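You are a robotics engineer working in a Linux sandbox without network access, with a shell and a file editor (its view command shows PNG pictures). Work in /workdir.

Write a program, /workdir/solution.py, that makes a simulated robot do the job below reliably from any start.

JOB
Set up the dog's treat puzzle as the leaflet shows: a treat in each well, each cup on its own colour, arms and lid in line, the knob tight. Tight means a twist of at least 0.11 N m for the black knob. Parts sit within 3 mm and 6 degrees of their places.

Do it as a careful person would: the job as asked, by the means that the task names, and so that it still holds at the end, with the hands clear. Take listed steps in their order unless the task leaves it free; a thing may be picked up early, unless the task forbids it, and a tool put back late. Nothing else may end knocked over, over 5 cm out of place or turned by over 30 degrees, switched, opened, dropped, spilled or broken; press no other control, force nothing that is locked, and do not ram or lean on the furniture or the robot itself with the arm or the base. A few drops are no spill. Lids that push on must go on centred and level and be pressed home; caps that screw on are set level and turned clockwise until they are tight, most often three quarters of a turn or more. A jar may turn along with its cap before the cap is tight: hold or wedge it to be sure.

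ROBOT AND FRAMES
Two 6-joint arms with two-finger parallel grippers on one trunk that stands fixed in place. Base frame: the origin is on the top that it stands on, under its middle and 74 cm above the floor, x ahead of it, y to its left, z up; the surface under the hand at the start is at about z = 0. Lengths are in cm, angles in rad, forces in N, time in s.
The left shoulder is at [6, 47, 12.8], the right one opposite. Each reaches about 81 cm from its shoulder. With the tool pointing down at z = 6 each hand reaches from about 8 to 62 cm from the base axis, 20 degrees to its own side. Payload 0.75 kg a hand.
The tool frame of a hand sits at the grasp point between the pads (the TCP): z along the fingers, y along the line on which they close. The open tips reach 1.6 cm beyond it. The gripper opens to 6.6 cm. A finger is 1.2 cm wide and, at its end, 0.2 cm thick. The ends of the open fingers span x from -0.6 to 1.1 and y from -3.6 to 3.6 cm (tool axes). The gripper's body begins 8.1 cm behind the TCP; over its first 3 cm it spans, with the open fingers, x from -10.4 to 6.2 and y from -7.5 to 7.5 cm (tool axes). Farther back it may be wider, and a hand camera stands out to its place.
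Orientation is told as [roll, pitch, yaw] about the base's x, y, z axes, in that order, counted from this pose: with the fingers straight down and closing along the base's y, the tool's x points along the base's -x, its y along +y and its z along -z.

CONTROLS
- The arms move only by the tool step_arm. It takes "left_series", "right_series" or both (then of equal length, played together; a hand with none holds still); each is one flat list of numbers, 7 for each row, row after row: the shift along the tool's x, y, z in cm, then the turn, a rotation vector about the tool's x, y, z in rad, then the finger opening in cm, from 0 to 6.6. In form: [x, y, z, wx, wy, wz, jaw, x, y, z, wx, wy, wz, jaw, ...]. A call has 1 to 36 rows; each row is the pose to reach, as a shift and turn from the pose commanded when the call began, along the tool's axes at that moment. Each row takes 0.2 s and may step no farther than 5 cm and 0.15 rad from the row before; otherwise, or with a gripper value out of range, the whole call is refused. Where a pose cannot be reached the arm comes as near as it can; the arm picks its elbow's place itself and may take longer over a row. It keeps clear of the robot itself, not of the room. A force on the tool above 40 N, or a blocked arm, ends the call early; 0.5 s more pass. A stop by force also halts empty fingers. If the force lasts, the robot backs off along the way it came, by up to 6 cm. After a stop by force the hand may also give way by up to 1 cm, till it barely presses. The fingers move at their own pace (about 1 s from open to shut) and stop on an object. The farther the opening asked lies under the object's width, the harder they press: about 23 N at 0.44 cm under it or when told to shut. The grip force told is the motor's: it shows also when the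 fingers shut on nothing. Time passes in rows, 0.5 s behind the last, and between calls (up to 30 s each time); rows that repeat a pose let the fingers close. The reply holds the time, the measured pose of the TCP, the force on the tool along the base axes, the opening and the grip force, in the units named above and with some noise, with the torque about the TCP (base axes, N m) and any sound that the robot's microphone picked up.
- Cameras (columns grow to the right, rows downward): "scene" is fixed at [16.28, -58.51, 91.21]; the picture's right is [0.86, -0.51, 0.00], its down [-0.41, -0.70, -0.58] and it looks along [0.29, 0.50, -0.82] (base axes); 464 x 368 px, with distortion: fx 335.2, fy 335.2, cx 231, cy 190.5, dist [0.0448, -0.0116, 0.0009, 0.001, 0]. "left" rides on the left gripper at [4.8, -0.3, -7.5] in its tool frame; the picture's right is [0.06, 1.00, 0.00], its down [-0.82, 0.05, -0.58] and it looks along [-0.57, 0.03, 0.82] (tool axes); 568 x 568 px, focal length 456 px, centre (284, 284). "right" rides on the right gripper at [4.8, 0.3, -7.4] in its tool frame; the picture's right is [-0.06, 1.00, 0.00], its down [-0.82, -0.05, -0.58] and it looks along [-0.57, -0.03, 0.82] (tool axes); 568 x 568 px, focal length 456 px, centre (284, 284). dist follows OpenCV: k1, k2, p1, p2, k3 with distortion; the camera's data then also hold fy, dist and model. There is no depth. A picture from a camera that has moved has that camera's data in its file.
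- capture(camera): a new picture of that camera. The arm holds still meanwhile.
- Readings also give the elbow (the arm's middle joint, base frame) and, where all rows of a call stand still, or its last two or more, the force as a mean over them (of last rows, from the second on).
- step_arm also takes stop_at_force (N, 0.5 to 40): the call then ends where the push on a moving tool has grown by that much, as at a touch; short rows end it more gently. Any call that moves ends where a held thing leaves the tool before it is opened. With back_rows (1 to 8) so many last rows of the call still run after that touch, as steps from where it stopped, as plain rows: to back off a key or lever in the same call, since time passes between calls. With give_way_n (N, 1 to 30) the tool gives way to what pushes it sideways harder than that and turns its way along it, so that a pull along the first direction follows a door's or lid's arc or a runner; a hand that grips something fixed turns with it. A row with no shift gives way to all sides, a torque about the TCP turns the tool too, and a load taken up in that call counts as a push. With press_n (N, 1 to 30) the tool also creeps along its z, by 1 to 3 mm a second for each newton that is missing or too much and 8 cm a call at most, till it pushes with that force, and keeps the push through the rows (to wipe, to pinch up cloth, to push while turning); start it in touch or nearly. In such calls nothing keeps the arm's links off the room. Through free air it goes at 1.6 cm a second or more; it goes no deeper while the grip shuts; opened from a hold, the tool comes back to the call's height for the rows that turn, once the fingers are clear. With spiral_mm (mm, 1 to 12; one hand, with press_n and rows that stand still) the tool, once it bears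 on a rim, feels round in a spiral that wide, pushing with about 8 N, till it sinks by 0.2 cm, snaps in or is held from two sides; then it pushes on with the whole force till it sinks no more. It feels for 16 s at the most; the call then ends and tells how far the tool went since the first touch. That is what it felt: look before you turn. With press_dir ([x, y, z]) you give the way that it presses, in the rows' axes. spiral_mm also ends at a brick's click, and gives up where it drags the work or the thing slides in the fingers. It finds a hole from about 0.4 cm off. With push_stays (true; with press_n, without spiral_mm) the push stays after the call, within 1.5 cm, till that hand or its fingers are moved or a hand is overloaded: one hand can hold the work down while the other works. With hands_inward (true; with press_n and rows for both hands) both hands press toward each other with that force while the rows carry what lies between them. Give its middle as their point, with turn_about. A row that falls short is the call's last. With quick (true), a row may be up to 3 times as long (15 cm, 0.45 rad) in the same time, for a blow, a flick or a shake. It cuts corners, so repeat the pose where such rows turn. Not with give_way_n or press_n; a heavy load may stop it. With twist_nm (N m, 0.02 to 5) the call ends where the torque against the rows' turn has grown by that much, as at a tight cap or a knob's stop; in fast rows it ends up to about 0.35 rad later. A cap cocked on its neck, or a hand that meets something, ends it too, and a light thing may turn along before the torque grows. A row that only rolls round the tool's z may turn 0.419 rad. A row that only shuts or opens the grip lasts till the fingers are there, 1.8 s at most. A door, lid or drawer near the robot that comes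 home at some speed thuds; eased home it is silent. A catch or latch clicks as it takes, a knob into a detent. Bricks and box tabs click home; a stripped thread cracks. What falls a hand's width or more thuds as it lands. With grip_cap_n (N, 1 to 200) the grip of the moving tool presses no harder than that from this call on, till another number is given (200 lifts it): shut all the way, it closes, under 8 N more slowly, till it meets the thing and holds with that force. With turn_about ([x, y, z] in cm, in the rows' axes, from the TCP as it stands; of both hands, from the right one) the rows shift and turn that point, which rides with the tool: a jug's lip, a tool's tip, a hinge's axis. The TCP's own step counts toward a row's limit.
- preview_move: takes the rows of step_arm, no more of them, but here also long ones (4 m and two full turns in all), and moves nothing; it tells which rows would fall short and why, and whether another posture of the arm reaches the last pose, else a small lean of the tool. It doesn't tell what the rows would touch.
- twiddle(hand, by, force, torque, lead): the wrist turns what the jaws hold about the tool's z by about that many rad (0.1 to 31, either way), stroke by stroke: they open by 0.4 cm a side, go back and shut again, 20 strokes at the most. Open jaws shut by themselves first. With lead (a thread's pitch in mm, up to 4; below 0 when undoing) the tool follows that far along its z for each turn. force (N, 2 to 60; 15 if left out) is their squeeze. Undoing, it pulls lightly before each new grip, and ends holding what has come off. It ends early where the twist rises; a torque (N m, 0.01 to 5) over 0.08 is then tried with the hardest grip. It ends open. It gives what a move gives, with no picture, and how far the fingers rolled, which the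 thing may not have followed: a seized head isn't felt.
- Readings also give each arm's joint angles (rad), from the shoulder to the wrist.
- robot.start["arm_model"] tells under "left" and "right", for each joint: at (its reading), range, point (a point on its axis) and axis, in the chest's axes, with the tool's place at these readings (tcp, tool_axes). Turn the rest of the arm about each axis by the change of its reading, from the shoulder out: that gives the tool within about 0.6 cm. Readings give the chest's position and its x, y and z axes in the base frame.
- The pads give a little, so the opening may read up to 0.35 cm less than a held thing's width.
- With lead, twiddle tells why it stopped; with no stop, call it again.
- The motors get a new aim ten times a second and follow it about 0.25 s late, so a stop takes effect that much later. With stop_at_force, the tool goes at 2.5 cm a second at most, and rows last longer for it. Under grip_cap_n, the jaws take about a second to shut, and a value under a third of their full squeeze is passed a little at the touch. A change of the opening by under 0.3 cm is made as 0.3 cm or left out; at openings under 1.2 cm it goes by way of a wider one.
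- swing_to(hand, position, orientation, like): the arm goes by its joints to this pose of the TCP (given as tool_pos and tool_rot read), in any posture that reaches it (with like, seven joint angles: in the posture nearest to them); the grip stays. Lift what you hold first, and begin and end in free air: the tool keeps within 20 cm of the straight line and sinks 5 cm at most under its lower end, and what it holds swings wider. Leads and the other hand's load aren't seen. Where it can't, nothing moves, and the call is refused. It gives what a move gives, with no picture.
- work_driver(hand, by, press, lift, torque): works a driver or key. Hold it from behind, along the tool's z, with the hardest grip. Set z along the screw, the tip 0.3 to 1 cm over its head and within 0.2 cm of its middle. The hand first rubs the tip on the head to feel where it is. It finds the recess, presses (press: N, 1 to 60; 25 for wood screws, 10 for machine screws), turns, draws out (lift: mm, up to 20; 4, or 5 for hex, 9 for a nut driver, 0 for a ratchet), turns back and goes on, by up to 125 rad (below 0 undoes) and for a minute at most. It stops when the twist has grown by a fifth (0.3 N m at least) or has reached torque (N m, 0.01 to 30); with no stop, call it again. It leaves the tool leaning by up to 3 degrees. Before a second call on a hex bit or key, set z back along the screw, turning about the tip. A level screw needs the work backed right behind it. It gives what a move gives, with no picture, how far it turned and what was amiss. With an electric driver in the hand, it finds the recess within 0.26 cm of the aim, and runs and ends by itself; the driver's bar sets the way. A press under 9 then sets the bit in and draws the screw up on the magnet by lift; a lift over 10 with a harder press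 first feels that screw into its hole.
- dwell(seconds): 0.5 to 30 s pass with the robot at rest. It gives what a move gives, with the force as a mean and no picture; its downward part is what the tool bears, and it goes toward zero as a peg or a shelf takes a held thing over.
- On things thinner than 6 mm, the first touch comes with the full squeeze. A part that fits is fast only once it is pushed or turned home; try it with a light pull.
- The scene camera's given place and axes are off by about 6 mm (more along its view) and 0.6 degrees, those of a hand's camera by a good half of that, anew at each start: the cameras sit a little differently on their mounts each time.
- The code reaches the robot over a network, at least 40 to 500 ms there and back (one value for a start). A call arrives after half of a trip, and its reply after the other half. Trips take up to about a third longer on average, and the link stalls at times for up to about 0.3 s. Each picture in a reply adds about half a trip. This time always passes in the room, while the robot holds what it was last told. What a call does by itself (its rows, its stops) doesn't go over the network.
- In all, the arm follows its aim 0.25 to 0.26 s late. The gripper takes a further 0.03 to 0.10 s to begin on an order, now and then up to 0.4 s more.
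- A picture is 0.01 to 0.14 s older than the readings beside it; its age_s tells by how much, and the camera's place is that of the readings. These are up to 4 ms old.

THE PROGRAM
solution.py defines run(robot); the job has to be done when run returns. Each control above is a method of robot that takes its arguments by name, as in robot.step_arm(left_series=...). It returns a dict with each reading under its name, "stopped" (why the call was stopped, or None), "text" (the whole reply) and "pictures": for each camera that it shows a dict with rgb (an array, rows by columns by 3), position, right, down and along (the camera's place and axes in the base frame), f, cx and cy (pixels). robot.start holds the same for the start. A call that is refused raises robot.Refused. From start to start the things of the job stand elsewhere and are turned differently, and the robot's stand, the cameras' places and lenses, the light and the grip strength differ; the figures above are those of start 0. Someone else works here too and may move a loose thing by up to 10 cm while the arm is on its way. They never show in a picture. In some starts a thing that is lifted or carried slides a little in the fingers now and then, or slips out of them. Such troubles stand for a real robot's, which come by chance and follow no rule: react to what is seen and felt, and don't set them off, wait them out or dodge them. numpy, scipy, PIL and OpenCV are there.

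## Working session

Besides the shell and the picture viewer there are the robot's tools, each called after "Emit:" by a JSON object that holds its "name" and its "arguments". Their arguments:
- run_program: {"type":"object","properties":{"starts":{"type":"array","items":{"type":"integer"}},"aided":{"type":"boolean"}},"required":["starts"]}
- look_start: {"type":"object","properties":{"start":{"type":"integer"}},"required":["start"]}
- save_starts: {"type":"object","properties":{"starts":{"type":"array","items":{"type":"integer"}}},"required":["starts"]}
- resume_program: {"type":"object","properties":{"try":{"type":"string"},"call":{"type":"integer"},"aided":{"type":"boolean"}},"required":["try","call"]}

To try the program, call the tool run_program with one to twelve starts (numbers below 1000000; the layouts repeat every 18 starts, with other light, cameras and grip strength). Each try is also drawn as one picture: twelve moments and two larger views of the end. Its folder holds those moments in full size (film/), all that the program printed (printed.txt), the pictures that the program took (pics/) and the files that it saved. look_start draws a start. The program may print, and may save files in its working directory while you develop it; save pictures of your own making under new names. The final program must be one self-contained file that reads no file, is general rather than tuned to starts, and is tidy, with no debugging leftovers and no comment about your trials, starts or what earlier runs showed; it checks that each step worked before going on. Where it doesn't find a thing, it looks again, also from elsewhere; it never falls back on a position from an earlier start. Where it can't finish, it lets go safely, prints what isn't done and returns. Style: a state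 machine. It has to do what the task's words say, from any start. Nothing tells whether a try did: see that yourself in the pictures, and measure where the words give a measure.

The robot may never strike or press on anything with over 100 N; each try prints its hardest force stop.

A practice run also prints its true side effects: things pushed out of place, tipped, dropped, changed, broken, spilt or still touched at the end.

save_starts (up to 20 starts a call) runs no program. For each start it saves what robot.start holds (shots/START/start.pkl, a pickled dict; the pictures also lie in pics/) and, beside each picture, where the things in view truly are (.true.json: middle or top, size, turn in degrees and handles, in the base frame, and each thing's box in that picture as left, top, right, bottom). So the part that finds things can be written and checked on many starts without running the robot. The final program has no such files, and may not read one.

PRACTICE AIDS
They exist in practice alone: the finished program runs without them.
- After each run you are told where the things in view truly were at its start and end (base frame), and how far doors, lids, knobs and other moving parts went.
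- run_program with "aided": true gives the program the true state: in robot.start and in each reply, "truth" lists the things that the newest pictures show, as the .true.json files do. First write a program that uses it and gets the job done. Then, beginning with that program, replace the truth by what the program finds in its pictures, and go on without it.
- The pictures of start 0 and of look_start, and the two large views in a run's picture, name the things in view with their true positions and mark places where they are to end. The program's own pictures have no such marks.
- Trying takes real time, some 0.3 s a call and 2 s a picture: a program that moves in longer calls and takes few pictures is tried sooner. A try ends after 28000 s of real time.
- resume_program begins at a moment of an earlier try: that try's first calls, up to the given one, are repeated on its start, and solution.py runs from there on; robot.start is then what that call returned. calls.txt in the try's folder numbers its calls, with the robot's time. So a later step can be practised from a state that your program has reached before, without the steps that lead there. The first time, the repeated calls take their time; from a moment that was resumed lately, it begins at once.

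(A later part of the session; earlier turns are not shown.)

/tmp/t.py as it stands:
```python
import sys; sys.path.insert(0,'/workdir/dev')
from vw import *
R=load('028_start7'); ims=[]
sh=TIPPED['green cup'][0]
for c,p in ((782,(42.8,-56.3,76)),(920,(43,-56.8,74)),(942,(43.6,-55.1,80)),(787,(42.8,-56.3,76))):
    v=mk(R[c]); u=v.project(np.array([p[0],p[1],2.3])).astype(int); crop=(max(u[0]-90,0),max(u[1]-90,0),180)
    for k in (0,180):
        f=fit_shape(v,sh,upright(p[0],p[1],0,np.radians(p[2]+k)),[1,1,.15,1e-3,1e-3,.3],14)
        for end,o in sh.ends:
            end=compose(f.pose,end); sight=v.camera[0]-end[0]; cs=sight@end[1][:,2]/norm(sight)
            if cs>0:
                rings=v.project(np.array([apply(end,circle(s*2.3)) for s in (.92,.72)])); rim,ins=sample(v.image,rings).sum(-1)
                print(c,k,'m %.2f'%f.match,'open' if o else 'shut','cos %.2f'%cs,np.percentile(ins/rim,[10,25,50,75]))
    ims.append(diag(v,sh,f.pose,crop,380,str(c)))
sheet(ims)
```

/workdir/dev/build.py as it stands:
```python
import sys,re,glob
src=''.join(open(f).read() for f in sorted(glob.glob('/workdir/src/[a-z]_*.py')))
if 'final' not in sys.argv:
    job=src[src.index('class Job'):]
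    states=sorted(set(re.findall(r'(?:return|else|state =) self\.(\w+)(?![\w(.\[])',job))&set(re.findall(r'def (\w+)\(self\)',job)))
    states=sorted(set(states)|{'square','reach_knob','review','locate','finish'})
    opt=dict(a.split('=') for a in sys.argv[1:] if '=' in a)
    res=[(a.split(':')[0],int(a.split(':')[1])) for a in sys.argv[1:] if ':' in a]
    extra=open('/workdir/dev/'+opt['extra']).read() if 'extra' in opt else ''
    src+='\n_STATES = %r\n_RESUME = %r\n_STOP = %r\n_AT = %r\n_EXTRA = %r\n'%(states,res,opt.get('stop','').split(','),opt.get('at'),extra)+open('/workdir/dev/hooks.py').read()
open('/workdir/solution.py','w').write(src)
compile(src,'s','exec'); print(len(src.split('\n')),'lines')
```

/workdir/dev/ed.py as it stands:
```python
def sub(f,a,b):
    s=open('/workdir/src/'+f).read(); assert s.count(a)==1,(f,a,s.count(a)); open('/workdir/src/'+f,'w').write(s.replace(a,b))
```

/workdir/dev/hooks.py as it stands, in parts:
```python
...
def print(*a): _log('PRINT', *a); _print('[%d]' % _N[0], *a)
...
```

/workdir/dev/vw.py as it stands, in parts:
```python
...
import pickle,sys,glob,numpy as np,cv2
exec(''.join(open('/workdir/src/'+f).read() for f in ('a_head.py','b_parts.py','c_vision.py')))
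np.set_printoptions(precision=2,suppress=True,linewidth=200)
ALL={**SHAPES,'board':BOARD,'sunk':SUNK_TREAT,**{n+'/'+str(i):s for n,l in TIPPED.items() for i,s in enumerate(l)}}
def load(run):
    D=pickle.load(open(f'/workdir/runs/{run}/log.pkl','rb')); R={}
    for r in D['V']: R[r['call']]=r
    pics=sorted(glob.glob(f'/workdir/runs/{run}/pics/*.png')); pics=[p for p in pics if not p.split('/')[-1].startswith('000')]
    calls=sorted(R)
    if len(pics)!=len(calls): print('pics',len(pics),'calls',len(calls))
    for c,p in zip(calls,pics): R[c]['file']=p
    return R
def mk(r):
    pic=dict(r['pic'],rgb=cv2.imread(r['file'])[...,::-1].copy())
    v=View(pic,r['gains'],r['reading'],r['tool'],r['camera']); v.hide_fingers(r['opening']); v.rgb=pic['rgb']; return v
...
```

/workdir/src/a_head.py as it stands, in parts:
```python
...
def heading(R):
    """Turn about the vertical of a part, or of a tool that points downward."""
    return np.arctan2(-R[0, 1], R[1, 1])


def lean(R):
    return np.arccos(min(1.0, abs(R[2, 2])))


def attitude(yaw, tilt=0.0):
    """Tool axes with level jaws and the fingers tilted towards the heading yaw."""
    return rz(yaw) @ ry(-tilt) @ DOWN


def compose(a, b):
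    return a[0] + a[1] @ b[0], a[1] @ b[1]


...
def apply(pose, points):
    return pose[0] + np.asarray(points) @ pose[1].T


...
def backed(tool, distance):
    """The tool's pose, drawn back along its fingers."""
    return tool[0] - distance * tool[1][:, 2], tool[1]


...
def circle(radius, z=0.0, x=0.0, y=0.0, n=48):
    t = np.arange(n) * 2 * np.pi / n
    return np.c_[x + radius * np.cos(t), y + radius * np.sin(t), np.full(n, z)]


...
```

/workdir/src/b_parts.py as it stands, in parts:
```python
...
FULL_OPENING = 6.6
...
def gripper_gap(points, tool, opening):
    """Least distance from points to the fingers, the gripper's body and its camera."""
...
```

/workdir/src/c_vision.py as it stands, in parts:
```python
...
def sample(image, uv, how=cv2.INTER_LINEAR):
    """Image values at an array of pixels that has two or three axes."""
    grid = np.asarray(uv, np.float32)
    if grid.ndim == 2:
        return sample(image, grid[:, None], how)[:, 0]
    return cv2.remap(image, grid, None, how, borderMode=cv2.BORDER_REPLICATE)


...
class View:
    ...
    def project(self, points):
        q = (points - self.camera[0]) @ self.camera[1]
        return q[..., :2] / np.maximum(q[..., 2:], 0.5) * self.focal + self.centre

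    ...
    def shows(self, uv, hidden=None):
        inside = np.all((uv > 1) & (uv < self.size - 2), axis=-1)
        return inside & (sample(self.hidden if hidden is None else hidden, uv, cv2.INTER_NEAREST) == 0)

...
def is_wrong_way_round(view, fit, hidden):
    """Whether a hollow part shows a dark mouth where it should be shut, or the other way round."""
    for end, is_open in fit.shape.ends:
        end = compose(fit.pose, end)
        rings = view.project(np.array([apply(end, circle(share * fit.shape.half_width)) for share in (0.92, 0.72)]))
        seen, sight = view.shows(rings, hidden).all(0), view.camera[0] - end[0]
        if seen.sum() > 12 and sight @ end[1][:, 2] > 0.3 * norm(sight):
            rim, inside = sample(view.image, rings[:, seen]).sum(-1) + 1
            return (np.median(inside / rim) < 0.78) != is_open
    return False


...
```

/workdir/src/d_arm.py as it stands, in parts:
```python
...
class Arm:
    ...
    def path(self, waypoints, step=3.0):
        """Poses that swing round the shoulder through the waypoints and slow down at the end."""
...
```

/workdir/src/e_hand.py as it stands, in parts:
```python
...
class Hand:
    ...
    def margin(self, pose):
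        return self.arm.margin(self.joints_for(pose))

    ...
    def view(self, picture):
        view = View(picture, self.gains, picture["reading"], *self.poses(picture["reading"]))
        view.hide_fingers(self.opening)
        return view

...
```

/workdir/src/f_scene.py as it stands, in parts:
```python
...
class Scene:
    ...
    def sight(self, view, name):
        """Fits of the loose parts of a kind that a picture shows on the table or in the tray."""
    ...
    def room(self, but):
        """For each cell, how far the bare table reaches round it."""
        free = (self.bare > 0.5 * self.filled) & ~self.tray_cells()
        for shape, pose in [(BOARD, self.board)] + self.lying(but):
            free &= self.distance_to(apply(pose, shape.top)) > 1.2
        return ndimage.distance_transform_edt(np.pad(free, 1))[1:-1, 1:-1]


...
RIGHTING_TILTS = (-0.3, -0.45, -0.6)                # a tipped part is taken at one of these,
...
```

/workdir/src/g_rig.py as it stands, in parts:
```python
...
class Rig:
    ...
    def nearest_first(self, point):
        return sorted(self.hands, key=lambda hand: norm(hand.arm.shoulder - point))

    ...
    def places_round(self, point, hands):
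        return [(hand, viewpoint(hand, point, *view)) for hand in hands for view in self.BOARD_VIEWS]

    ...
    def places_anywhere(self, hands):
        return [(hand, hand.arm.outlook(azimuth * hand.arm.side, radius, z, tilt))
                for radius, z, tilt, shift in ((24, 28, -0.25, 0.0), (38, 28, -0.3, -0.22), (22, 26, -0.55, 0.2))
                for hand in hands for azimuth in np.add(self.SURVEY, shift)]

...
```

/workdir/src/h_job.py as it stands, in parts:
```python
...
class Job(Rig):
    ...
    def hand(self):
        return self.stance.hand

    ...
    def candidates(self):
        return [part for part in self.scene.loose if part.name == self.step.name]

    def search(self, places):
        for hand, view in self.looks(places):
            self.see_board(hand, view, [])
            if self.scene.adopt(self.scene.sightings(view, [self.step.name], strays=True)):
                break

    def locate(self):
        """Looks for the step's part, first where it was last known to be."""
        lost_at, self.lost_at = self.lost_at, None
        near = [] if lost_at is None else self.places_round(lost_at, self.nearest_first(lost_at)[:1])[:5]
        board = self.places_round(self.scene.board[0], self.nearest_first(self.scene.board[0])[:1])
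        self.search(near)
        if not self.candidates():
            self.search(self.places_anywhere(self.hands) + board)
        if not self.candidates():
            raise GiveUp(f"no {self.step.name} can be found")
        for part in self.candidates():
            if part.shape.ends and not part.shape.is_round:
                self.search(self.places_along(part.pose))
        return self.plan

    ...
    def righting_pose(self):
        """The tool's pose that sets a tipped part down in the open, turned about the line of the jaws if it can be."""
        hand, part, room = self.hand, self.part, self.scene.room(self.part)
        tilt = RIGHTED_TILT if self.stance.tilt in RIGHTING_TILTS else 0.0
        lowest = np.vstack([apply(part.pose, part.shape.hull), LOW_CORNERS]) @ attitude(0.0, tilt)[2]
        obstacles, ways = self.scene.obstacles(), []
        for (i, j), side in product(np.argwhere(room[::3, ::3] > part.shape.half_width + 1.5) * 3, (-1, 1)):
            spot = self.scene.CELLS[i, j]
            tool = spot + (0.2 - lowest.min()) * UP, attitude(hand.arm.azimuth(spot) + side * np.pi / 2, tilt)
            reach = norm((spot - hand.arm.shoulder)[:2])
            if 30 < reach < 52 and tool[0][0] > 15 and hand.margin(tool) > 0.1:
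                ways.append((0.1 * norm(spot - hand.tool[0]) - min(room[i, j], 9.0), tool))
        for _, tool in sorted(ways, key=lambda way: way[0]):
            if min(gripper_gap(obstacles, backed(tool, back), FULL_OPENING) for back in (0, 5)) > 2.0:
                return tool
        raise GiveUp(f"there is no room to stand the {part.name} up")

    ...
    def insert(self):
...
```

View /workdir/dev/v.png

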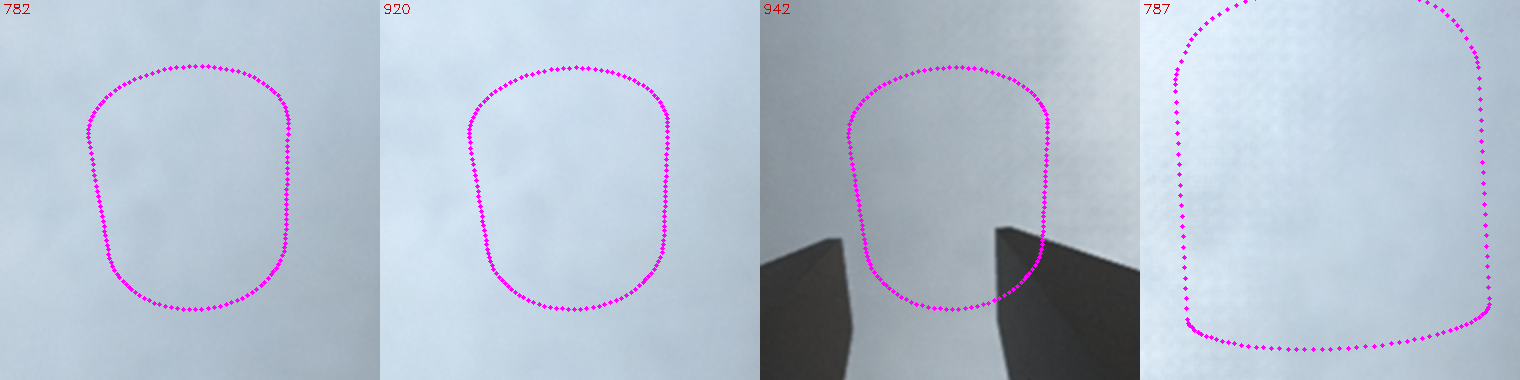

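```bash
cd /workdir && ls runs/028_start7/pics | head -12; ls runs/028_start7/pics/*.png | wc -l; python3 dev/vw.py 028_start7 | head -5 | cut -c1-50;  python3 dev/vw.py 028_start7 | wc -l; head -c 400 runs/028_start7/pics/$(ls runs/028_start7/pics | grep json | sed -n 5p)
```

```text
1004_right.json
1004_right.png
1007_right.json
1007_right.png
1011_right.json
1011_right.png
1013_right.json
1013_right.png
1019_right.json
1019_right.png
1026_right.json
1026_right.png
110
692 right [ 35.29 -48.29  21.  ] [('board', np.flo
694 right [ 36.75 -46.18  24.31] [('board', np.flo
696 right [ 38.64 -48.5   18.45] [('board', np.flo
699 left [27.62 57.53 27.59] [('board', np.float64
701 left [30.   46.96 28.25] [('board', np.float64
110
{"position": [42.25, -58.35, 12.6], "right": [-0.9551, 0.2962, 0.0019], "down": [0.24, 0.7699, 0.5912], "along": [0.1736, 0.5651, -0.8065], "f": 456.3, "cx": 284.0, "cy": 284.0, "age_s": 0.038}Exception ignored on flushing sys.stdout:
BrokenPipeError: [Errno 32] Broken pipe
```

```bash
cd /workdir && sed -i "s#pics=sorted(glob.glob(f'/workdir/runs/{run}/pics/\*.png'));#pics=sorted(glob.glob(f'/workdir/runs/{run}/pics/*.png'),key=lambda p:int(p.split('/')[-1].split('_')[0]));#" dev/vw.py && python3 /tmp/t.py
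```

```text
782 0 m 0.97 shut cos 0.58 [0.34 0.5  0.8  1.07]
782 180 m 1.00 open cos 0.58 [0.14 0.2  0.42 0.72]
920 0 m 1.00 shut cos 0.58 [0.35 0.45 0.72 0.99]
920 180 m 1.00 open cos 0.59 [0.14 0.2  0.43 0.72]
942 0 m 0.99 shut cos 0.59 [0.32 0.46 0.74 0.97]
942 180 m 1.00 open cos 0.59 [0.13 0.19 0.41 0.72]
787 0 m 0.83 shut cos 0.24 [0.35 0.48 0.83 1.  ]
787 180 m 1.00 open cos 0.24 [0.27 0.39 0.49 0.79]
```

View /workdir/dev/v.png

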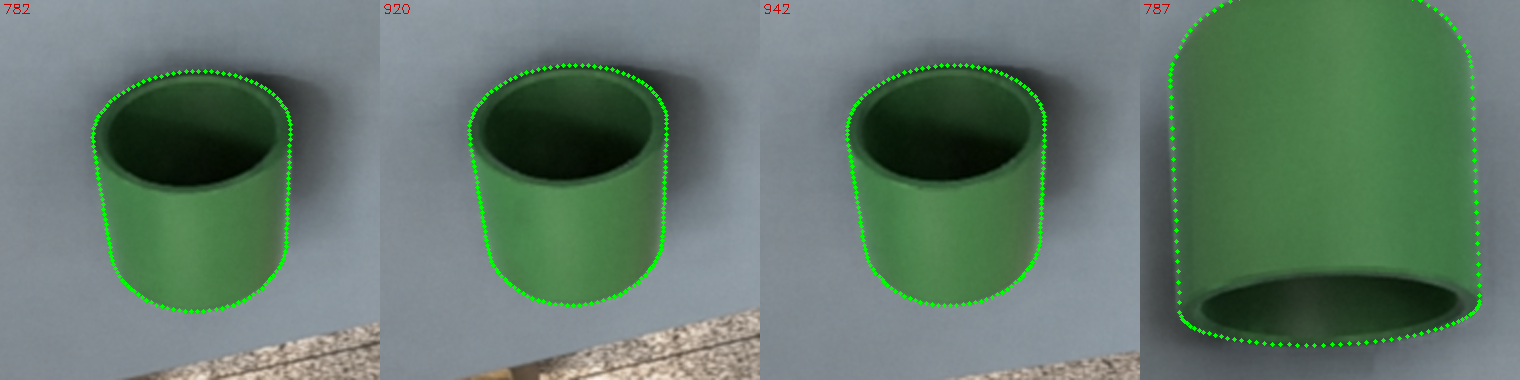

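```bash
cd /workdir && cat > /tmp/t2.py <<'EOF'
import sys; sys.path.insert(0,'/workdir/dev')
from vw import *
def stat(v,sh,pose):
    for end,o in sh.ends:
        end=compose(pose,end); sight=v.camera[0]-end[0]; cs=sight@end[1][:,2]/norm(sight)
        rings=v.project(np.array([apply(end,circle(s*2.3)) for s in (.9,.7)])); seen=v.shows(rings).all(0)
        if cs>.2 and seen.sum()>20:
            rim,ins=sample(v.image,rings[:,seen]).max(-1)+1
            return np.percentile(ins/rim,25),cs,norm(sight),o
for run,lo in [('024_start%d'%i,0) for i in (4,8,9,12,15,17,13)]+[('027_start10',0),('028_start7',0)]:
    R=load(run); out={}
    for c,r in R.items():
        fs=[f for f in r['fits'] if f[0] and 'cup' in f[0] and f[2]>.85 and f[3]>.45 and lean(f[1][1])<.03]
        if not fs: continue
        v=mk(r)
        for f in fs:
            s=stat(v,ALL[f[0]],f[1])
            if s: out.setdefault(f[0][-2:] if '/' in f[0] else 'up',[]).append((round(float(s[0]),2),c,round(float(s[1]),2),int(s[2]),s[3]))
    for k,x in out.items():
        x=sorted(set(x)); print(run,k,len(x),x[:3] if k=='up' else sorted({(a[1],a[0],a[2]) for a in x}))
EOF
python3 /tmp/t2.py | cut -c1-900
```

```text
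024_start4 up 32 [(0.93, 552, 0.8, 8, False), (0.93, 554, 0.8, 8, False), (0.93, 599, 0.81, 8, False)]
024_start8 up 37 [(0.93, 633, 0.83, 8, False), (0.94, 635, 0.83, 8, False), (0.95, 657, 0.68, 8, False)]
024_start9 up 29 [(0.97, 606, 0.92, 11, False), (0.98, 632, 0.65, 11, False), (0.99, 18, 0.61, 57, False)]
024_start12 up 29 [(0.93, 625, 0.83, 8, False), (0.94, 650, 0.35, 8, False), (0.97, 617, 0.94, 13, False)]
024_start15 up 31 [(0.95, 479, 0.86, 11, False), (0.95, 486, 0.74, 8, False), (0.95, 489, 0.75, 8, False)]
024_start17 up 29 [(0.93, 492, 0.77, 8, False), (0.94, 522, 0.55, 8, False), (0.95, 468, 0.84, 8, False)]
024_start13 up 11 [(1.0, 18, 0.99, 35, False), (1.0, 20, 0.98, 35, False), (1.0, 20, 0.99, 34, False)]
027_start10 /0 10 [(548, 0.9, 0.3), (548, 0.91, 0.3), (548, 0.94, 0.3), (548, 0.97, 0.3), (566, 0.8, 0.26), (568, 0.64, 0.61), (568, 0.78, 0.61), (568, 0.83, 0.6), (568, 0.84, 0.6), (573, 0.73, 0.21)]
027_start10 up 26 [(0.95, 644, 0.66, 7, False), (0.96, 618, 0.83, 7, False), (0.96, 639, 0.66, 7, False)]
027_start10 /1 1 [(601, 1.09, 0.85)]
028_start7 up 13 [(0.35, 728, 0.9, 37, False), (0.36, 728, 0.88, 36, False), (0.41, 710, 0.82, 39, False)]
028_start7 /1 13 [(710, 0.32, 0.82), (728, 0.32, 0.89), (746, 0.36, 0.84), (749, 0.33, 0.93), (751, 0.23, 1.0), (817, 0.38, 0.86), (820, 0.3, 0.94), (822, 0.37, 1.0), (884, 0.39, 0.84), (884, 0.39, 0.85), (887, 0.37, 0.94), (889, 0.26, 1.0)]
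028_start7 /0 13 [(746, 0.9, 0.49), (782, 0.72, 0.58), (920, 0.3, 0.58), (920, 0.63, 0.58), (942, 0.28, 0.59), (942, 0.55, 0.59), (942, 0.65, 0.59), (942, 0.66, 0.59), (964, 0.28, 0.59), (964, 0.67, 0.58), (987, 0.31, 0.59), (987, 0.33, 0.59), (987, 0.35, 0.59)]
```

```bash
cd /workdir && sed -i 's#return np.percentile(ins/rim,25),cs#return np.percentile(ins,15)/np.median(rim),cs#; s#(4,8,9,12,15,17,13)#(4,12,17)#' /tmp/t2.py && python3 /tmp/t2.py | cut -c1-700
```

```text
024_start4 up 32 [(0.74, 575, 0.66, 8, False), (0.75, 528, 0.73, 8, False), (0.75, 554, 0.8, 8, False)]
024_start12 up 29 [(0.69, 654, 0.35, 8, False), (0.72, 656, 0.35, 8, False), (0.75, 599, 0.32, 8, False)]
024_start17 up 29 [(0.83, 492, 0.77, 8, False), (0.83, 536, 0.92, 11, False), (0.84, 524, 0.55, 8, False)]
027_start10 /0 8 [(548, 0.94, 0.3), (548, 0.95, 0.3), (548, 1.0, 0.3), (548, 1.01, 0.3), (566, 0.91, 0.26), (568, 0.91, 0.6), (568, 0.92, 0.61), (573, 0.91, 0.21)]
027_start10 up 26 [(0.83, 644, 0.66, 7, False), (0.85, 639, 0.66, 7, False), (0.85, 711, 0.71, 13, False)]
027_start10 /1 1 [(601, 1.14, 0.85)]
028_start7 up 13 [(0.27, 728, 0.9, 37, False), (0.28, 728, 0.88, 36, False), (0.35, 710, 0.82, 39, False)]
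028_start7 /1 13 [(710, 0.28, 0.82), (728, 0.25, 0.89), (746, 0.32, 0.84), (749, 0.23, 0.93), (751, 0.16, 1.0), (817, 0.36, 0.86), (820, 0.23, 0.94), (822, 0.17, 1.0), (884, 0.35, 0.84), (884, 0.35, 0.85), (887, 0.22, 0.94), (889, 0.19, 1.0)]
028_start7 /0 11 [(746, 0.94, 0.49), (782, 0.28, 0.58), (920, 0.23, 0.58), (920, 0.29, 0.58), (942, 0.23, 0.59), (942, 0.28, 0.59), (942, 0.31, 0.59), (964, 0.26, 0.59), (964, 0.3, 0.58), (987, 0.28, 0.59), (987, 0.3, 0.59)]
```

```bash
cd /workdir && cat > /tmp/e7.py <<'EOF'
import sys; sys.path.insert(0,'/workdir/dev')
from ed import sub
sub('c_vision.py','for share in (0.92, 0.72)','for share in (0.9, 0.7)')
sub('c_vision.py','''            rim, inside = sample(view.image, rings[:, seen]).sum(-1) + 1
            return (np.median(inside / rim) < 0.78) != is_open
''','''            rim, inside = sample(view.image, rings[:, seen]).max(-1)
            return (np.percentile(inside, 15) < 0.56 * np.median(rim)) != is_open
''')
sub('h_job.py','''            if 30 < reach < 52 and tool[0][0] > 15 and hand.margin(tool) > 0.1:
                ways.append((0.1 * norm(spot - hand.tool[0]) - min(room[i, j], 9.0), tool))
        for _, tool in sorted(ways, key=lambda way: way[0]):
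            if min(gripper_gap(obstacles, backed(tool, back), FULL_OPENING) for back in (0, 5)) > 2.0:
                return tool
''','''            if 30 < reach < 52 and hand.margin(tool) > 0.1:
                space = min(room[i, j], 8.0) + 0.5 * min(norm(self.scene.walls - spot, axis=1).min(), 20.0)
                ways.append((0.1 * norm(spot - hand.tool[0]) - space, tool))
        for _, tool in sorted(ways, key=lambda way: way[0]):
            next_grips = [(tool[0], attitude(heading(tool[1]) + turn, RIGHTING_TILTS[1])) for turn in (0.0, np.pi)]
            if min(gripper_gap(obstacles, pose, FULL_OPENING) for pose in [tool, backed(tool, 5.0), *next_grips]) > 2.0:
                return tool
''')
sub('h_job.py','''        near = [] if lost_at is None else self.places_round(lost_at, self.nearest_first(lost_at)[:1])[:5]
        board = self.places_round(self.scene.board[0], self.nearest_first(self.scene.board[0])[:1])
        self.search(near)
        if not self.candidates():
            self.search(self.places_anywhere(self.hands) + board)
''','''        board, hands = self.scene.board[0], self.hands
        if lost_at is not None:
            hands = self.nearest_first(lost_at)
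            self.search(self.places_round(lost_at, hands[:1])[:5])
        if not self.candidates():
            self.search(self.places_anywhere(hands[:1]) + self.places_round(board, self.nearest_first(board)[:1])
                        + self.places_anywhere(hands[1:]))
''')
sub('h_job.py','''        board, hands = self.scene.board[0], self.hands
''','''        board, hands = self.scene.board[0], self.nearest_first(self.origin[0]) if self.origin else self.hands
''')
EOF
python3 /tmp/e7.py; python3 dev/build.py extra=chaos.py; cat > dev/sum.sh <<'EOF'
#!/bin/bash
# sum.sh RUN [from to]: drops, sightings and setbacks
awk -v a=${2:-0} -v b=${3:-99999} '$1>=a && $1<=b' /workdir/runs/$1/log.txt | grep "DROP [a-z]* .*row\|PRINT\|adopt\|STAND_UP\|SET_ASIDE\|SQUARE\|TEXT\|Traceback\|Error" | grep -v "PRINT DROP\|heard: thud$" | cut -c1-${4:-170}
EOF
chmod +x dev/sum.sh
```

```text
2176 lines
```

Emit:
{"name": "run_program", "arguments": {"starts": [0,3,5,6,11,16,1,14]}}

```text
start 0: the program ran to its end; ended at 1140 s after 648 calls; force stops 0; side effects: none; picture: runs/029_start0/film.png
truly, at the start (base frame, cm): puzzle board middle [39.9, -3.3, 5.2], turned -89.0 degrees; red puzzle cup middle [18.7, -11.1, 1.9], turned 32.0 degrees; yellow puzzle cup middle [70.4, -34.1, 1.9], turned 169.0 degrees; blue puzzle cup middle [20.4, -31.6, 1.9], turned -76.0 degrees; green puzzle cup middle [31.0, -28.9, 1.9], turned -37.0 degrees; white spacer middle [25.1, 37.0, 0.5], turned -103.0 degrees; orange puzzle arm middle [21.5, 20.1, 1.2], turned 86.0 degrees; teal puzzle arm middle [32.5, 25.7, 1.2], turned -122.0 degrees; purple puzzle lid middle [51.6, 37.0, 0.6], turned 64.0 degrees; round dog treat middle [43.4, -28.4, 1.2], turned -87.0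 degrees; round dog treat middle [43.3, -33.7, 1.2], turned -87.0 degrees; round dog treat middle [43.7, -38.8, 1.2], turned -87.0 degrees; round dog treat middle [43.8, -44.4, 1.2], turned -87.0 degrees; round dog treat middle [48.8, -27.7, 1.2], turned -87.0 degrees; round dog treat middle [48.7, -33.4, 1.2], turned -87.0 degrees; round dog treat middle [49.4, -38.7, 1.2], turned -87.0 degrees
truly, at the end (base frame, cm): puzzle board middle [39.9, -3.3, 5.2], turned -89.0 degrees; red puzzle cup middle [18.7, -11.1, 1.9], turned 32.0 degrees; yellow puzzle cup middle [70.4, -34.1, 1.9], turned 169.0 degrees; blue puzzle cup middle [20.4, -31.6, 1.9], turned -76.0 degrees; green puzzle cup middle [31.0, -28.9, 1.9], turned -37.0 degrees; orange puzzle arm middle [39.9, -3.4, 4.4], turned 95.0 degrees; teal puzzle arm middle [32.5, 25.7, 1.2], turned -122.0 degrees; purple puzzle lid middle [51.6, 37.0, 0.6], turned 64.0 degrees; round dog treat middle [41.7, 0.1, 6.3], turned -39.0 degrees; round dog treat middle [43.3, -33.7, 1.2], turned -87.0 degrees; round dog treat middle [43.7, -38.8, 1.2], turned -87.0 degrees; round dog treat middle [39.3, 1.2, 6.3], turned 46.0 degrees; round dog treat middle [42.7, 2.2, 3.5], turned -87.0 degrees; round dog treat middle [48.7, -33.4, 1.2], turned -87.0 degrees; round dog treat middle [49.4, -38.7, 1.2], turned -87.0 degrees; round dog treat middle [49.7, -44.4, 1.2], turned -87.0 degrees
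[87] DROP orange arm
[171] the treat doesn't sit in the orange arm
[218] the right hand doesn't come to rest where it should
[232] the right hand doesn't come to rest where it should
[276] the treat doesn't sit in the orange arm
[312] the treat isn't where it was
[392] the treat doesn't sit in the orange arm
[477] the right hand doesn't come to rest where it should
[491] the right hand doesn't come to rest where it should
[533] the treat doesn't sit in the orange arm
[644] the treat doesn't sit in the orange arm
[646] no hand can take the treat
[648] Not done: treat in the orange arm; treat in the orange arm; teal arm on the post; treat in the teal arm; treat in the teal arm; lid on the post; knob on the post; treat in the red well; treat in the yellow well; treat in the blue well; treat in the green well; red cup on its colour; yellow cup on its colour; blue cup on its colour; green cup on its colour; knob tight
calls 648 robot time 1140.3 real 1212

start 3: the program ran to its end; ended at 1405 s after 756 calls; force stops 0; side effects: none; picture: runs/029_start3/film.png
truly, at the start (base frame, cm): puzzle board middle [34.5, -8.6, 5.2], turned 12.0 degrees; red puzzle cup middle [38.1, -58.4, 1.9], turned -63.0 degrees; yellow puzzle cup middle [17.8, -29.2, 1.9], turned 107.0 degrees; blue puzzle cup middle [29.7, -35.3, 1.9], turned 124.0 degrees; green puzzle cup middle [27.9, -47.2, 1.9], turned 128.0 degrees; white spacer middle [55.1, 26.5, 0.5], turned 4.0 degrees; orange puzzle arm middle [43.4, 16.5, 1.2], turned 16.0 degrees; teal puzzle arm middle [20.6, 24.1, 1.2], turned 68.0 degrees; purple puzzle lid middle [48.5, 46.4, 0.6], turned 155.0 degrees; round dog treat middle [44.8, -28.9, 1.2], turned -89.0 degrees; round dog treat middle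 [44.6, -34.1, 1.2], turned -89.0 degrees; round dog treat middle [44.7, -39.3, 1.2], turned -89.0 degrees; round dog treat middle [44.6, -44.9, 1.2], turned -89.0 degrees; round dog treat middle [50.3, -28.4, 1.2], turned -89.0 degrees; round dog treat middle [49.9, -34.2, 1.2], turned -89.0 degrees; round dog treat middle [50.5, -39.4, 1.2], turned -89.0 degrees
truly, at the end (base frame, cm): puzzle board middle [34.4, -8.4, 5.2], turned 12.0 degrees; red puzzle cup middle [24.4, -16.7, 4.2], turned 12.0 degrees; blue puzzle cup middle [29.7, -35.3, 1.9], turned 124.0 degrees; green puzzle cup middle [27.9, -47.2, 1.9], turned 128.0 degrees; orange puzzle arm middle [34.3, -8.4, 4.4], turned -167.0 degrees; teal puzzle arm middle [34.4, -8.4, 6.7], turned 12.0 degrees; round dog treat middle [21.9, -4.6, 3.1], turned -58.0 degrees; steel treat tray middle [47.4, -36.8, 0.5], turned -89.0 degrees
[112] DROP orange arm
[185] DROP treat
[276] DROP treat
[500] DROP treat
[618] DROP red cup
[657] DROP yellow cup
[668] the yellow cup doesn't sit on its colour
[755] no yellow cup can be found
[756] Not done: yellow cup on its colour; blue cup on its colour; green cup on its colour
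calls 756 robot time 1405.1 real 1784

start 5: the program ran to its end; ended at 591 s after 386 calls; force stops 0; side effects: none; picture: runs/029_start5/film.png
truly, at the start (base frame, cm): puzzle board middle [35.0, 7.5, 5.2], turned 20.0 degrees; red puzzle cup middle [33.2, -24.6, 1.9], turned 100.0 degrees; yellow puzzle cup middle [40.4, -43.5, 1.9], turned 161.0 degrees; blue puzzle cup middle [34.2, -32.2, 1.9], turned 92.0 degrees; green puzzle cup middle [20.3, -16.0, 1.9], turned 171.0 degrees; orange puzzle arm middle [39.7, 36.7, 1.2], turned 118.0 degrees; teal puzzle arm middle [22.4, 31.4, 1.2], turned 144.0 degrees; purple puzzle lid middle [51.8, 33.5, 0.6], turned -95.0 degrees; round dog treat middle [45.5, -14.6, 1.2], turned -90.0 degrees; round dog treat middle [45.2, -19.8, 1.2], turned -90.0 degrees; round dog treat middle [45.2, -24.9, 1.2], turned -90.0 degrees; round dog treat middle [45.0, -30.6, 1.2], turned -90.0 degrees; round dog treat middle [51.0, -14.1, 1.2], turned -90.0 degrees; round dog treat middle [50.5, -19.9, 1.2], turned -90.0 degrees; round dog treat middle [51.0, -25.2, 1.2], turned -90.0 degrees; round dog treat middle [50.9, -30.8, 1.2], turned -90.0 degrees
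truly, at the end (base frame, cm): puzzle board middle [35.0, 7.5, 5.2], turned 20.0 degrees; red puzzle cup middle [33.2, -24.6, 1.9], turned 100.0 degrees; yellow puzzle cup middle [40.4, -43.5, 1.9], turned 161.0 degrees; blue puzzle cup middle [34.2, -32.2, 1.9], turned 92.0 degrees; orange puzzle arm middle [34.9, 7.4, 4.4], turned -160.0 degrees; teal puzzle arm middle [35.0, 7.4, 6.7], turned -160.0 degrees; purple puzzle lid middle [35.0, 7.5, 8.4], turned 19.0 degrees; round dog treat middle [51.0, -14.1, 1.2], turned -90.0 degrees; round dog treat middle [50.5, -19.9, 1.2], turned -90.0 degrees; round dog treat middle [51.0, -25.2, 1.2], turned -90.0 degrees; round dog treat middle [50.9, -30.8, 1.2], turned -90.0 degrees; black knob middle [40.5, 0.4, 4.0], turned 29.0 degrees
[85] DROP orange arm
[122] the treat isn't where it was
[247] DROP treat
[331] DROP knob
[364] the knob doesn't sit on the post
[381] there is no room to stand the knob up
[386] Not done: knob on the post; treat in the red well; treat in the yellow well; treat in the blue well; treat in the green well; red cup on its colour; yellow cup on its colour; blue cup on its colour; green cup on its colour; knob tight
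calls 386 robot time 591.2 real 636

start 6: the program ran to its end; ended at 1150 s after 649 calls; force stops 0; side effects: none; picture: runs/029_start6/film.png
truly, at the start (base frame, cm): puzzle board middle [36.6, 3.8, 5.2], turned 80.0 degrees; red puzzle cup middle [30.5, -45.0, 1.9], turned 157.0 degrees; yellow puzzle cup middle [25.5, -19.9, 1.9], turned -167.0 degrees; blue puzzle cup middle [16.2, -36.5, 1.9], turned -93.0 degrees; green puzzle cup middle [13.0, -23.3, 1.9], turned -173.0 degrees; white spacer middle [26.6, 43.4, 0.5], turned 173.0 degrees; orange puzzle arm middle [47.8, 33.5, 1.2], turned -92.0 degrees; teal puzzle arm middle [31.0, 29.1, 1.2], turned -37.0 degrees; round dog treat middle [43.0, -20.6, 1.2], turned -96.0 degrees; round dog treat middle [42.2, -25.8, 1.2], turned -96.0 degrees; round dog treat middle [41.8, -30.9, 1.2], turned -96.0 degrees; round dog treat middle [41.0, -36.4, 1.2], turned -96.0 degrees; round dog treat middle [48.6, -20.7, 1.2], turned -96.0 degrees; round dog treat middle [47.5, -26.4, 1.2], turned -96.0 degrees; round dog treat middle [47.5, -31.7, 1.2], turned -96.0 degrees; round dog treat middle [46.9, -37.3, 1.2], turned -96.0 degrees
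truly, at the end (base frame, cm): puzzle board middle [36.5, 3.8, 5.2], turned 80.0 degrees; red puzzle cup middle [30.5, -45.0, 1.9], turned 157.0 degrees; yellow puzzle cup middle [25.5, -19.9, 1.9], turned -167.0 degrees; green puzzle cup middle [13.0, -23.3, 1.9], turned -173.0 degrees; orange puzzle arm middle [36.5, 3.8, 4.4], turned -100.0 degrees; teal puzzle arm middle [36.4, 3.9, 6.7], turned -100.0 degrees; purple puzzle lid middle [36.4, 3.8, 8.4], turned -100.0 degrees; round dog treat middle [42.2, -25.8, 1.2], turned -96.0 degrees; round dog treat middle [42.5, -25.6, 2.8], turned -80.0 degrees; round dog treat middle [40.5, -8.5, 3.1], turned -95.0 degrees; round dog treat middle [44.6, 14.2, 3.1], turned 33.0 degrees; black knob middle [36.5, 3.8, 10.5], turned -26.0 degrees; steel treat tray middle [44.8, -28.7, 0.5], turned -96.0 degrees
[58] DROP spacer
[101] DROP orange arm
[108] the orange arm isn't where it was
[157] DROP treat
[291] DROP lid
[467] the treat isn't where it was
[589] the treat isn't where it was
[596] the treat isn't where it was
[603] the treat isn't where it was
[610] the treat isn't where it was
[617] the treat isn't where it was
[624] the treat isn't where it was
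[631] the treat isn't where it was
[639] the treat isn't where it was
[647] the treat isn't where it was
[647] this step keeps failing
[649] Not done: treat in the blue well; treat in the green well; red cup on its colour; yellow cup on its colour; blue cup on its colour; green cup on its colour
calls 649 robot time 1149.4 real 1526

start 11: the program ran to its end; ended at 1882 s after 1043 calls; force stops 0; side effects: none; picture: runs/029_start11/film.png
truly, at the start (base frame, cm): puzzle board middle [35.6, 5.5, 5.2], turned 60.0 degrees; red puzzle cup middle [27.6, -40.5, 1.9], turned -61.0 degrees; yellow puzzle cup middle [49.1, -47.6, 1.9], turned -154.0 degrees; blue puzzle cup middle [22.1, -28.8, 1.9], turned -106.0 degrees; green puzzle cup middle [28.9, -17.5, 1.9], turned -8.0 degrees; white spacer middle [61.9, 35.9, 0.5], turned 151.0 degrees; orange puzzle arm middle [43.6, 36.2, 1.2], turned -72.0 degrees; teal puzzle arm middle [30.8, 33.4, 1.2], turned -122.0 degrees; purple puzzle lid middle [51.7, 49.4, 0.6], turned 169.0 degrees; round dog treat middle [38.0, -22.2, 1.2], turned -83.0 degrees; round dog treat middle [38.3, -27.4, 1.2], turned -83.0 degrees; round dog treat middle [39.0, -32.5, 1.2], turned -83.0 degrees; round dog treat middle [39.4, -38.1, 1.2], turned -83.0 degrees; round dog treat middle [43.4, -21.1, 1.2], turned -83.0 degrees; round dog treat middle [43.6, -26.8, 1.2], turned -83.0 degrees; round dog treat middle [44.7, -32.0, 1.2], turned -83.0 degrees
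truly, at the end (base frame, cm): puzzle board middle [35.7, 5.4, 5.2], turned 60.0 degrees; red puzzle cup middle [35.3, -7.6, 4.2], turned -9.0 degrees; yellow puzzle cup middle [46.9, 12.3, 4.2], turned -175.0 degrees; blue puzzle cup middle [36.1, 18.4, 4.2], turned -178.0 degrees; green puzzle cup middle [24.6, -1.4, 4.2], turned -5.0 degrees; orange puzzle arm middle [35.8, 5.4, 4.4], turned -119.0 degrees; teal puzzle arm middle [35.8, 5.4, 6.7], turned 61.0 degrees; purple puzzle lid middle [35.7, 5.4, 8.4], turned 57.0 degrees; black knob middle [35.7, 5.4, 10.5], turned -145.0 degrees; steel treat tray middle [41.4, -29.7, 0.5], turned -83.0 degrees
[58] DROP spacer
[99] DROP orange arm
[144] DROP treat
[272] the board isn't where it was
[715] DROP yellow cup
[842] DROP blue cup
[942] DROP green cup
[953] the green cup doesn't sit on its colour
[1043] The puzzle is set up.
calls 1043 robot time 1882.1 real 2330

start 16: the program ran to its end; ended at 1475 s after 852 calls; force stops 0; side effects: none; picture: runs/029_start16/film.png
truly, at the start (base frame, cm): puzzle board middle [28.2, 2.3, 5.2], turned -88.0 degrees; red puzzle cup middle [58.5, -27.8, 1.9], turned -1.0 degrees; yellow puzzle cup middle [46.2, -2.2, 1.9], turned 173.0 degrees; blue puzzle cup middle [38.1, -53.2, 1.9], turned -146.0 degrees; green puzzle cup middle [19.2, -32.8, 1.9], turned 19.0 degrees; white spacer middle [27.1, 54.1, 0.5], turned -21.0 degrees; orange puzzle arm middle [37.8, 47.0, 1.2], turned 93.0 degrees; teal puzzle arm middle [16.5, 31.0, 1.2], turned 11.0 degrees; purple puzzle lid middle [51.7, 31.1, 0.6], turned -172.0 degrees; round dog treat middle [41.1, -23.6, 1.2], turned -112.0 degrees; round dog treat middle [38.8, -28.3, 1.2],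 turned -112.0 degrees; round dog treat middle [37.0, -33.0, 1.2], turned -112.0 degrees; round dog treat middle [34.6, -38.1, 1.2], turned -112.0 degrees; round dog treat middle [46.4, -25.2, 1.2], turned -112.0 degrees; round dog treat middle [43.8, -30.4, 1.2], turned -112.0 degrees; round dog treat middle [42.2, -35.4, 1.2], turned -112.0 degrees
truly, at the end (base frame, cm): puzzle board middle [28.2, 2.3, 5.2], turned -88.0 degrees; red puzzle cup middle [21.6, 13.5, 4.2], turned -20.0 degrees; yellow puzzle cup middle [22.3, -9.3, 4.2], turned -19.0 degrees; blue puzzle cup middle [34.7, -8.9, 4.2], turned 165.0 degrees; green puzzle cup middle [6.7, -3.2, 1.9], turned 12.0 degrees; orange puzzle arm middle [28.1, 2.3, 4.4], turned 92.0 degrees; teal puzzle arm middle [28.2, 2.3, 6.7], turned -88.0 degrees; purple puzzle lid middle [28.2, 2.3, 8.4], turned 92.0 degrees; round dog treat middle [34.0, 14.1, 3.1], turned -8.0 degrees; black knob middle [28.2, 2.3, 10.5], turned 132.0 degrees; steel treat tray middle [40.4, -31.8, 0.5], turned -112.0 degrees
[63] DROP spacer
[109] DROP orange arm
[176] DROP treat
[296] DROP treat
[468] DROP treat
[630] DROP yellow cup
[705] DROP blue cup
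[771] DROP green cup
[851] no green cup can be found
[852] Not done: green cup on its colour
calls 852 robot time 1474.5 real 1880

start 1: the program ran to its end; ended at 1264 s after 868 calls; force stops 0; side effects: none; picture: runs/029_start1/film.png
truly, at the start (base frame, cm): puzzle board middle [31.6, -3.6, 5.2], turned 136.0 degrees; red puzzle cup middle [46.5, -60.6, 1.9], turned 146.0 degrees; yellow puzzle cup middle [22.0, -40.0, 1.9], turned -116.0 degrees; blue puzzle cup middle [25.5, -48.5, 1.9], turned 99.0 degrees; green puzzle cup middle [34.1, -29.5, 1.9], turned -80.0 degrees; white spacer middle [36.1, 48.1, 0.5], turned -139.0 degrees; orange puzzle arm middle [43.0, 23.0, 1.2], turned -90.0 degrees; teal puzzle arm middle [30.8, 19.7, 1.2], turned 173.0 degrees; purple puzzle lid middle [17.1, 32.5, 0.6], turned -124.0 degrees; round dog treat middle [43.5, -28.1, 1.2], turned -90.0 degrees; round dog treat middle [43.2, -33.4, 1.2], turned -90.0 degrees; round dog treat middle [43.2, -38.5, 1.2], turned -90.0 degrees; round dog treat middle [43.0, -44.1, 1.2], turned -90.0 degrees; round dog treat middle [49.0, -27.7, 1.2], turned -90.0 degrees; round dog treat middle [48.6, -33.5, 1.2], turned -90.0 degrees; round dog treat middle [49.0, -38.7, 1.2], turned -90.0 degrees
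truly, at the end (base frame, cm): puzzle board middle [31.6, -3.6, 5.2], turned 136.0 degrees; red puzzle cup middle [44.2, -7.2, 4.2], turned 126.0 degrees; yellow puzzle cup middle [27.7, 8.8, 4.2], turned 64.0 degrees; blue puzzle cup middle [19.0, -0.1, 4.2], turned 117.0 degrees; green puzzle cup middle [19.9, -44.7, 2.3], turned -175.0 degrees; white spacer middle [31.6, -3.6, 2.8], turned 156.0 degrees; orange puzzle arm middle [31.6, -3.6, 4.4], turned -45.0 degrees; teal puzzle arm middle [31.6, -3.6, 6.7], turned 135.0 degrees; purple puzzle lid middle [31.6, -3.7, 8.4], turned -45.0 degrees; round dog treat middle [44.1, -7.3, 3.1], turned -70.0 degrees; round dog treat middle [27.6, 8.9, 3.1], turned -32.0 degrees; round dog treat middle [35.6, -16.0, 3.1], turned -54.0 degrees; round dog treat middle [19.1, -0.1, 3.1], turned -5.0 degrees; black knob middle [31.6, -3.6, 10.5], turned 151.0 degrees; steel treat tray middle [46.0, -36.1, 0.5], turned -90.0 degrees
[87] DROP orange arm
[210] DROP treat
[260] the lid isn't where it was
[306] DROP knob
[349] the knob doesn't sit on the post
[383] the knob doesn't sit on the post
[552] DROP treat
[644] DROP red cup
[749] the right hand doesn't come to rest where it should
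[776] DROP blue cup
[831] DROP green cup
[866] no hand can take the green cup
[868] Not done: green cup on its colour
calls 868 robot time 1264.2 real 1785

start 14: the program ran to its end; ended at 145 s after 91 calls; force stops 0; side effects: none; picture: runs/029_start14/film.png
truly, at the start (base frame, cm): puzzle board middle [27.9, 9.5, 5.2], turned 165.0 degrees; red puzzle cup middle [52.6, -41.2, 1.9], turned 12.0 degrees; yellow puzzle cup middle [22.1, -18.3, 1.9], turned 96.0 degrees; blue puzzle cup middle [53.3, -24.2, 1.9], turned 107.0 degrees; green puzzle cup middle [31.5, -45.1, 1.9], turned 129.0 degrees; white spacer middle [54.9, 46.1, 0.5], turned 85.0 degrees; orange puzzle arm middle [31.9, 35.2, 1.2], turned -108.0 degrees; teal puzzle arm middle [26.0, 59.7, 1.2], turned -91.0 degrees; purple puzzle lid middle [45.9, 38.9, 0.6], turned -90.0 degrees; round dog treat middle [38.2, -14.4, 1.2], turned -94.0 degrees; round dog treat middle [37.6, -19.6, 1.2], turned -94.0 degrees; round dog treat middle [37.3, -24.7, 1.2], turned -94.0 degrees; round dog treat middle [36.7, -30.3, 1.2], turned -94.0 degrees; round dog treat middle [43.8, -14.3, 1.2], turned -94.0 degrees; round dog treat middle [42.9, -20.1, 1.2], turned -94.0 degrees; round dog treat middle [43.0, -25.3, 1.2], turned -94.0 degrees
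truly, at the end (base frame, cm): puzzle board middle [27.9, 9.5, 5.2], turned 165.0 degrees; red puzzle cup middle [52.6, -41.2, 1.9], turned 12.0 degrees; yellow puzzle cup middle [22.1, -18.3, 1.9], turned 96.0 degrees; blue puzzle cup middle [53.3, -24.2, 1.9], turned 107.0 degrees; green puzzle cup middle [31.5, -45.1, 1.9], turned 129.0 degrees; white spacer middle [32.2, 33.6, 2.8], turned 59.0 degrees; orange puzzle arm middle [31.9, 35.2, 1.2], turned -108.0 degrees; teal puzzle arm middle [26.0, 59.7, 1.2], turned -91.0 degrees; purple puzzle lid middle [45.9, 38.9, 0.6], turned -90.0 degrees; round dog treat middle [38.2, -14.4, 1.2], turned -94.0 degrees; round dog treat middle [37.6, -19.6, 1.2], turned -94.0 degrees; round dog treat middle [37.3, -24.7, 1.2], turned -94.0 degrees; round dog treat middle [36.7, -30.3, 1.2], turned -94.0 degrees; round dog treat middle [43.8, -14.3, 1.2], turned -94.0 degrees; round dog treat middle [42.9, -20.1, 1.2], turned -94.0 degrees; round dog treat middle [43.0, -25.3, 1.2], turned -94.0 degrees
[54] the spacer isn't where it was
[63] the spacer has moved
[68] the spacer isn't where it was
[86] DROP spacer
[90] no hand can take the spacer
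[91] Not done: spacer on the post; orange arm on the post; treat in the orange arm; treat in the orange arm; teal arm on the post; treat in the teal arm; treat in the teal arm; lid on the post; knob on the post; treat in the red well; treat in the yellow well; treat in the blue well; treat in the green well; red cup on its colour; yellow cup on its colour; blue cup on its colour; green cup on its colour; knob tight
calls 91 robot time 145.4 real 132
```

```bash
cd /workdir; for r in 0:60:180 14:40:95 5:325:390; do IFS=: read s a b <<< "$r"; echo == $s; dev/sum.sh 029_start$s $a $b; done; grep -n "refit\|  load" runs/029_start0/log.txt | sed -n 6,16p | cut -c1-150; grep -n "refit\|APPROACH" runs/029_start14/log.txt | cut -c1-150
```

```text
== 0
  69    TEXT step_arm the left tool went since the first touch: [-0.1, 0.21, -6.29] / stopped in row 3 (left hand): it sank and bears again, or is held from two sides; th
  86 DROP orange arm on the post row 11 of 13 tilt 0.0 from [37.73 -0.93 14.63]
  98   adopt [('orange arm', [33.7, -1.5, 2.5], 'yaw 82 lean 0')]
 136   adopt [('treat', [49.6, -44.5, 0.2], 'yaw 1 lean 0'), ('treat', [46.1, -46.1, 0.2], 'yaw 1 lean 0'), ('treat', [43.4, -38.7, 0.3], 'yaw 40 lean 0')]
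 171 PRINT the treat doesn't sit in the orange arm
== 14
  54 PRINT the spacer isn't where it was
  58   adopt [('spacer', [54.8, 44.5, 0.2], 'yaw 1 lean 0')]
  63 PRINT the spacer has moved
  68 PRINT the spacer isn't where it was
  74   adopt [('spacer', [60.3, 42.0, 0.2], 'yaw 107 lean 0')]
  85 DROP spacer on the post row 17 of 31 tilt 0.0 from [32.   32.47  9.02]
  90   adopt [('spacer', [32.4, 33.1, 0.5], 'yaw 64 lean 0')]
  90 PRINT no hand can take the spacer
  91 PRINT Not done: spacer on the post; orange arm on the post; treat in the orange arm; treat in the orange arm; teal arm on the post; treat in the teal arm; treat in t
== 5
 330 DROP knob on the post row 13 of 21 tilt 0.0 from [36.82 25.83 11.32]
 335   adopt [('knob', [40.4, 31.7, 0.1], 'yaw 59 lean 0')]
 364 PRINT the knob doesn't sit on the post
 368   adopt [('knob/0', [40.8, 0.4, 2.3], 'yaw -67 lean 0')]
 381 STAND_UP  
 381 PRINT there is no room to stand the knob up
 386 PRINT Not done: knob on the post; treat in the red well; treat in the yellow well; treat in the blue well; treat in the green well; red cup on its colour; yellow cup
68:  77   refit orange arm seen 0.76 match 1.00 tw [-0.23 -0.02 -0.05] [ 0.  -0.  -0.3]
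71:  79   refit orange arm seen 0.68 match 1.00 tw [-0.04  0.03 -0.05] [-0. -0. -0.]
78:  85   load seen 0.69 match 0.97 d [-0.1   0.01  0.07] [-0.1 -0.5  0.6] at [0.68 0.01 1.98] open 4.75
90: 103   refit orange arm seen 0.75 match 0.70 tw [-0.06  0.12 -0.1 ] [ 0.  -0.  -0.1]
93: 105   refit orange arm seen 0.67 match 0.74 tw [-0.03 -0.06 -0.19] [-0. -0.  0.]
102: 113   load seen 0.72 match 0.65 d [-0.19  0.01  0.03] [-0.2 -0.4  0. ] at [1.2  0.01 1.83] open 4.77
104: 116   load seen 0.72 match 0.65 d [-0.   -0.    0.01] [0. 0. 0.] at [1.2  0.01 1.83] open 4.77
106: 118   load seen 0.72 match 0.65 d [ 0.01  0.   -0.01] [-0.1  0.1 -0. ] at [1.21 0.01 1.83] open 4.77
110: 121   load seen 0.72 match 0.64 d [-0. -0. -0.] [ 0.1 -0.1 -0. ] at [1.21 0.01 1.83] open 4.77
131: 136   refit treat seen 1.00 match 0.05 tw [-0.06 -0.05  0.  ] [ 0. -0. -0.]
135: 139   refit treat seen 1.00 match 1.00 tw [-0.06  0.08  0.02] [ 0. -0.  0.]
31:  50 APPROACH  left yaw -0.03 tilt 0.00 along 0.0 cost 0.00 spot None
32:  54   refit spacer seen 1.00 match 0.13 tw [ 0.72 -0.59 -0.02] [ 0.  0. -0.]
40:  58 APPROACH  left yaw 0.21 tilt 0.00 along 0.0 cost 0.07 spot None
41:  61   refit spacer seen 1.00 match 1.00 tw [ 0.12 -0.21 -0.07] [0. 0. 0.]
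44:  63   refit spacer seen 1.00 match 0.00 tw [0. 0. 0.] [0. 0. 0.]
50:  65 APPROACH  left yaw 0.47 tilt 0.00 along 0.0 cost 0.13 spot None
51:  68   refit spacer seen 1.00 match 0.00 tw [0. 0. 0.] [0. 0. 0.]
60:  74 APPROACH  left yaw 0.17 tilt 0.00 along 0.0 cost 0.07 spot None
61:  77   refit spacer seen 1.00 match 0.98 tw [ 0.31 -0.31 -0.07] [ 0. -0. -0.]
64:  79   refit spacer seen 1.00 match 1.00 tw [ 0.04  0.03 -0.13] [-0. -0.  0.]
```

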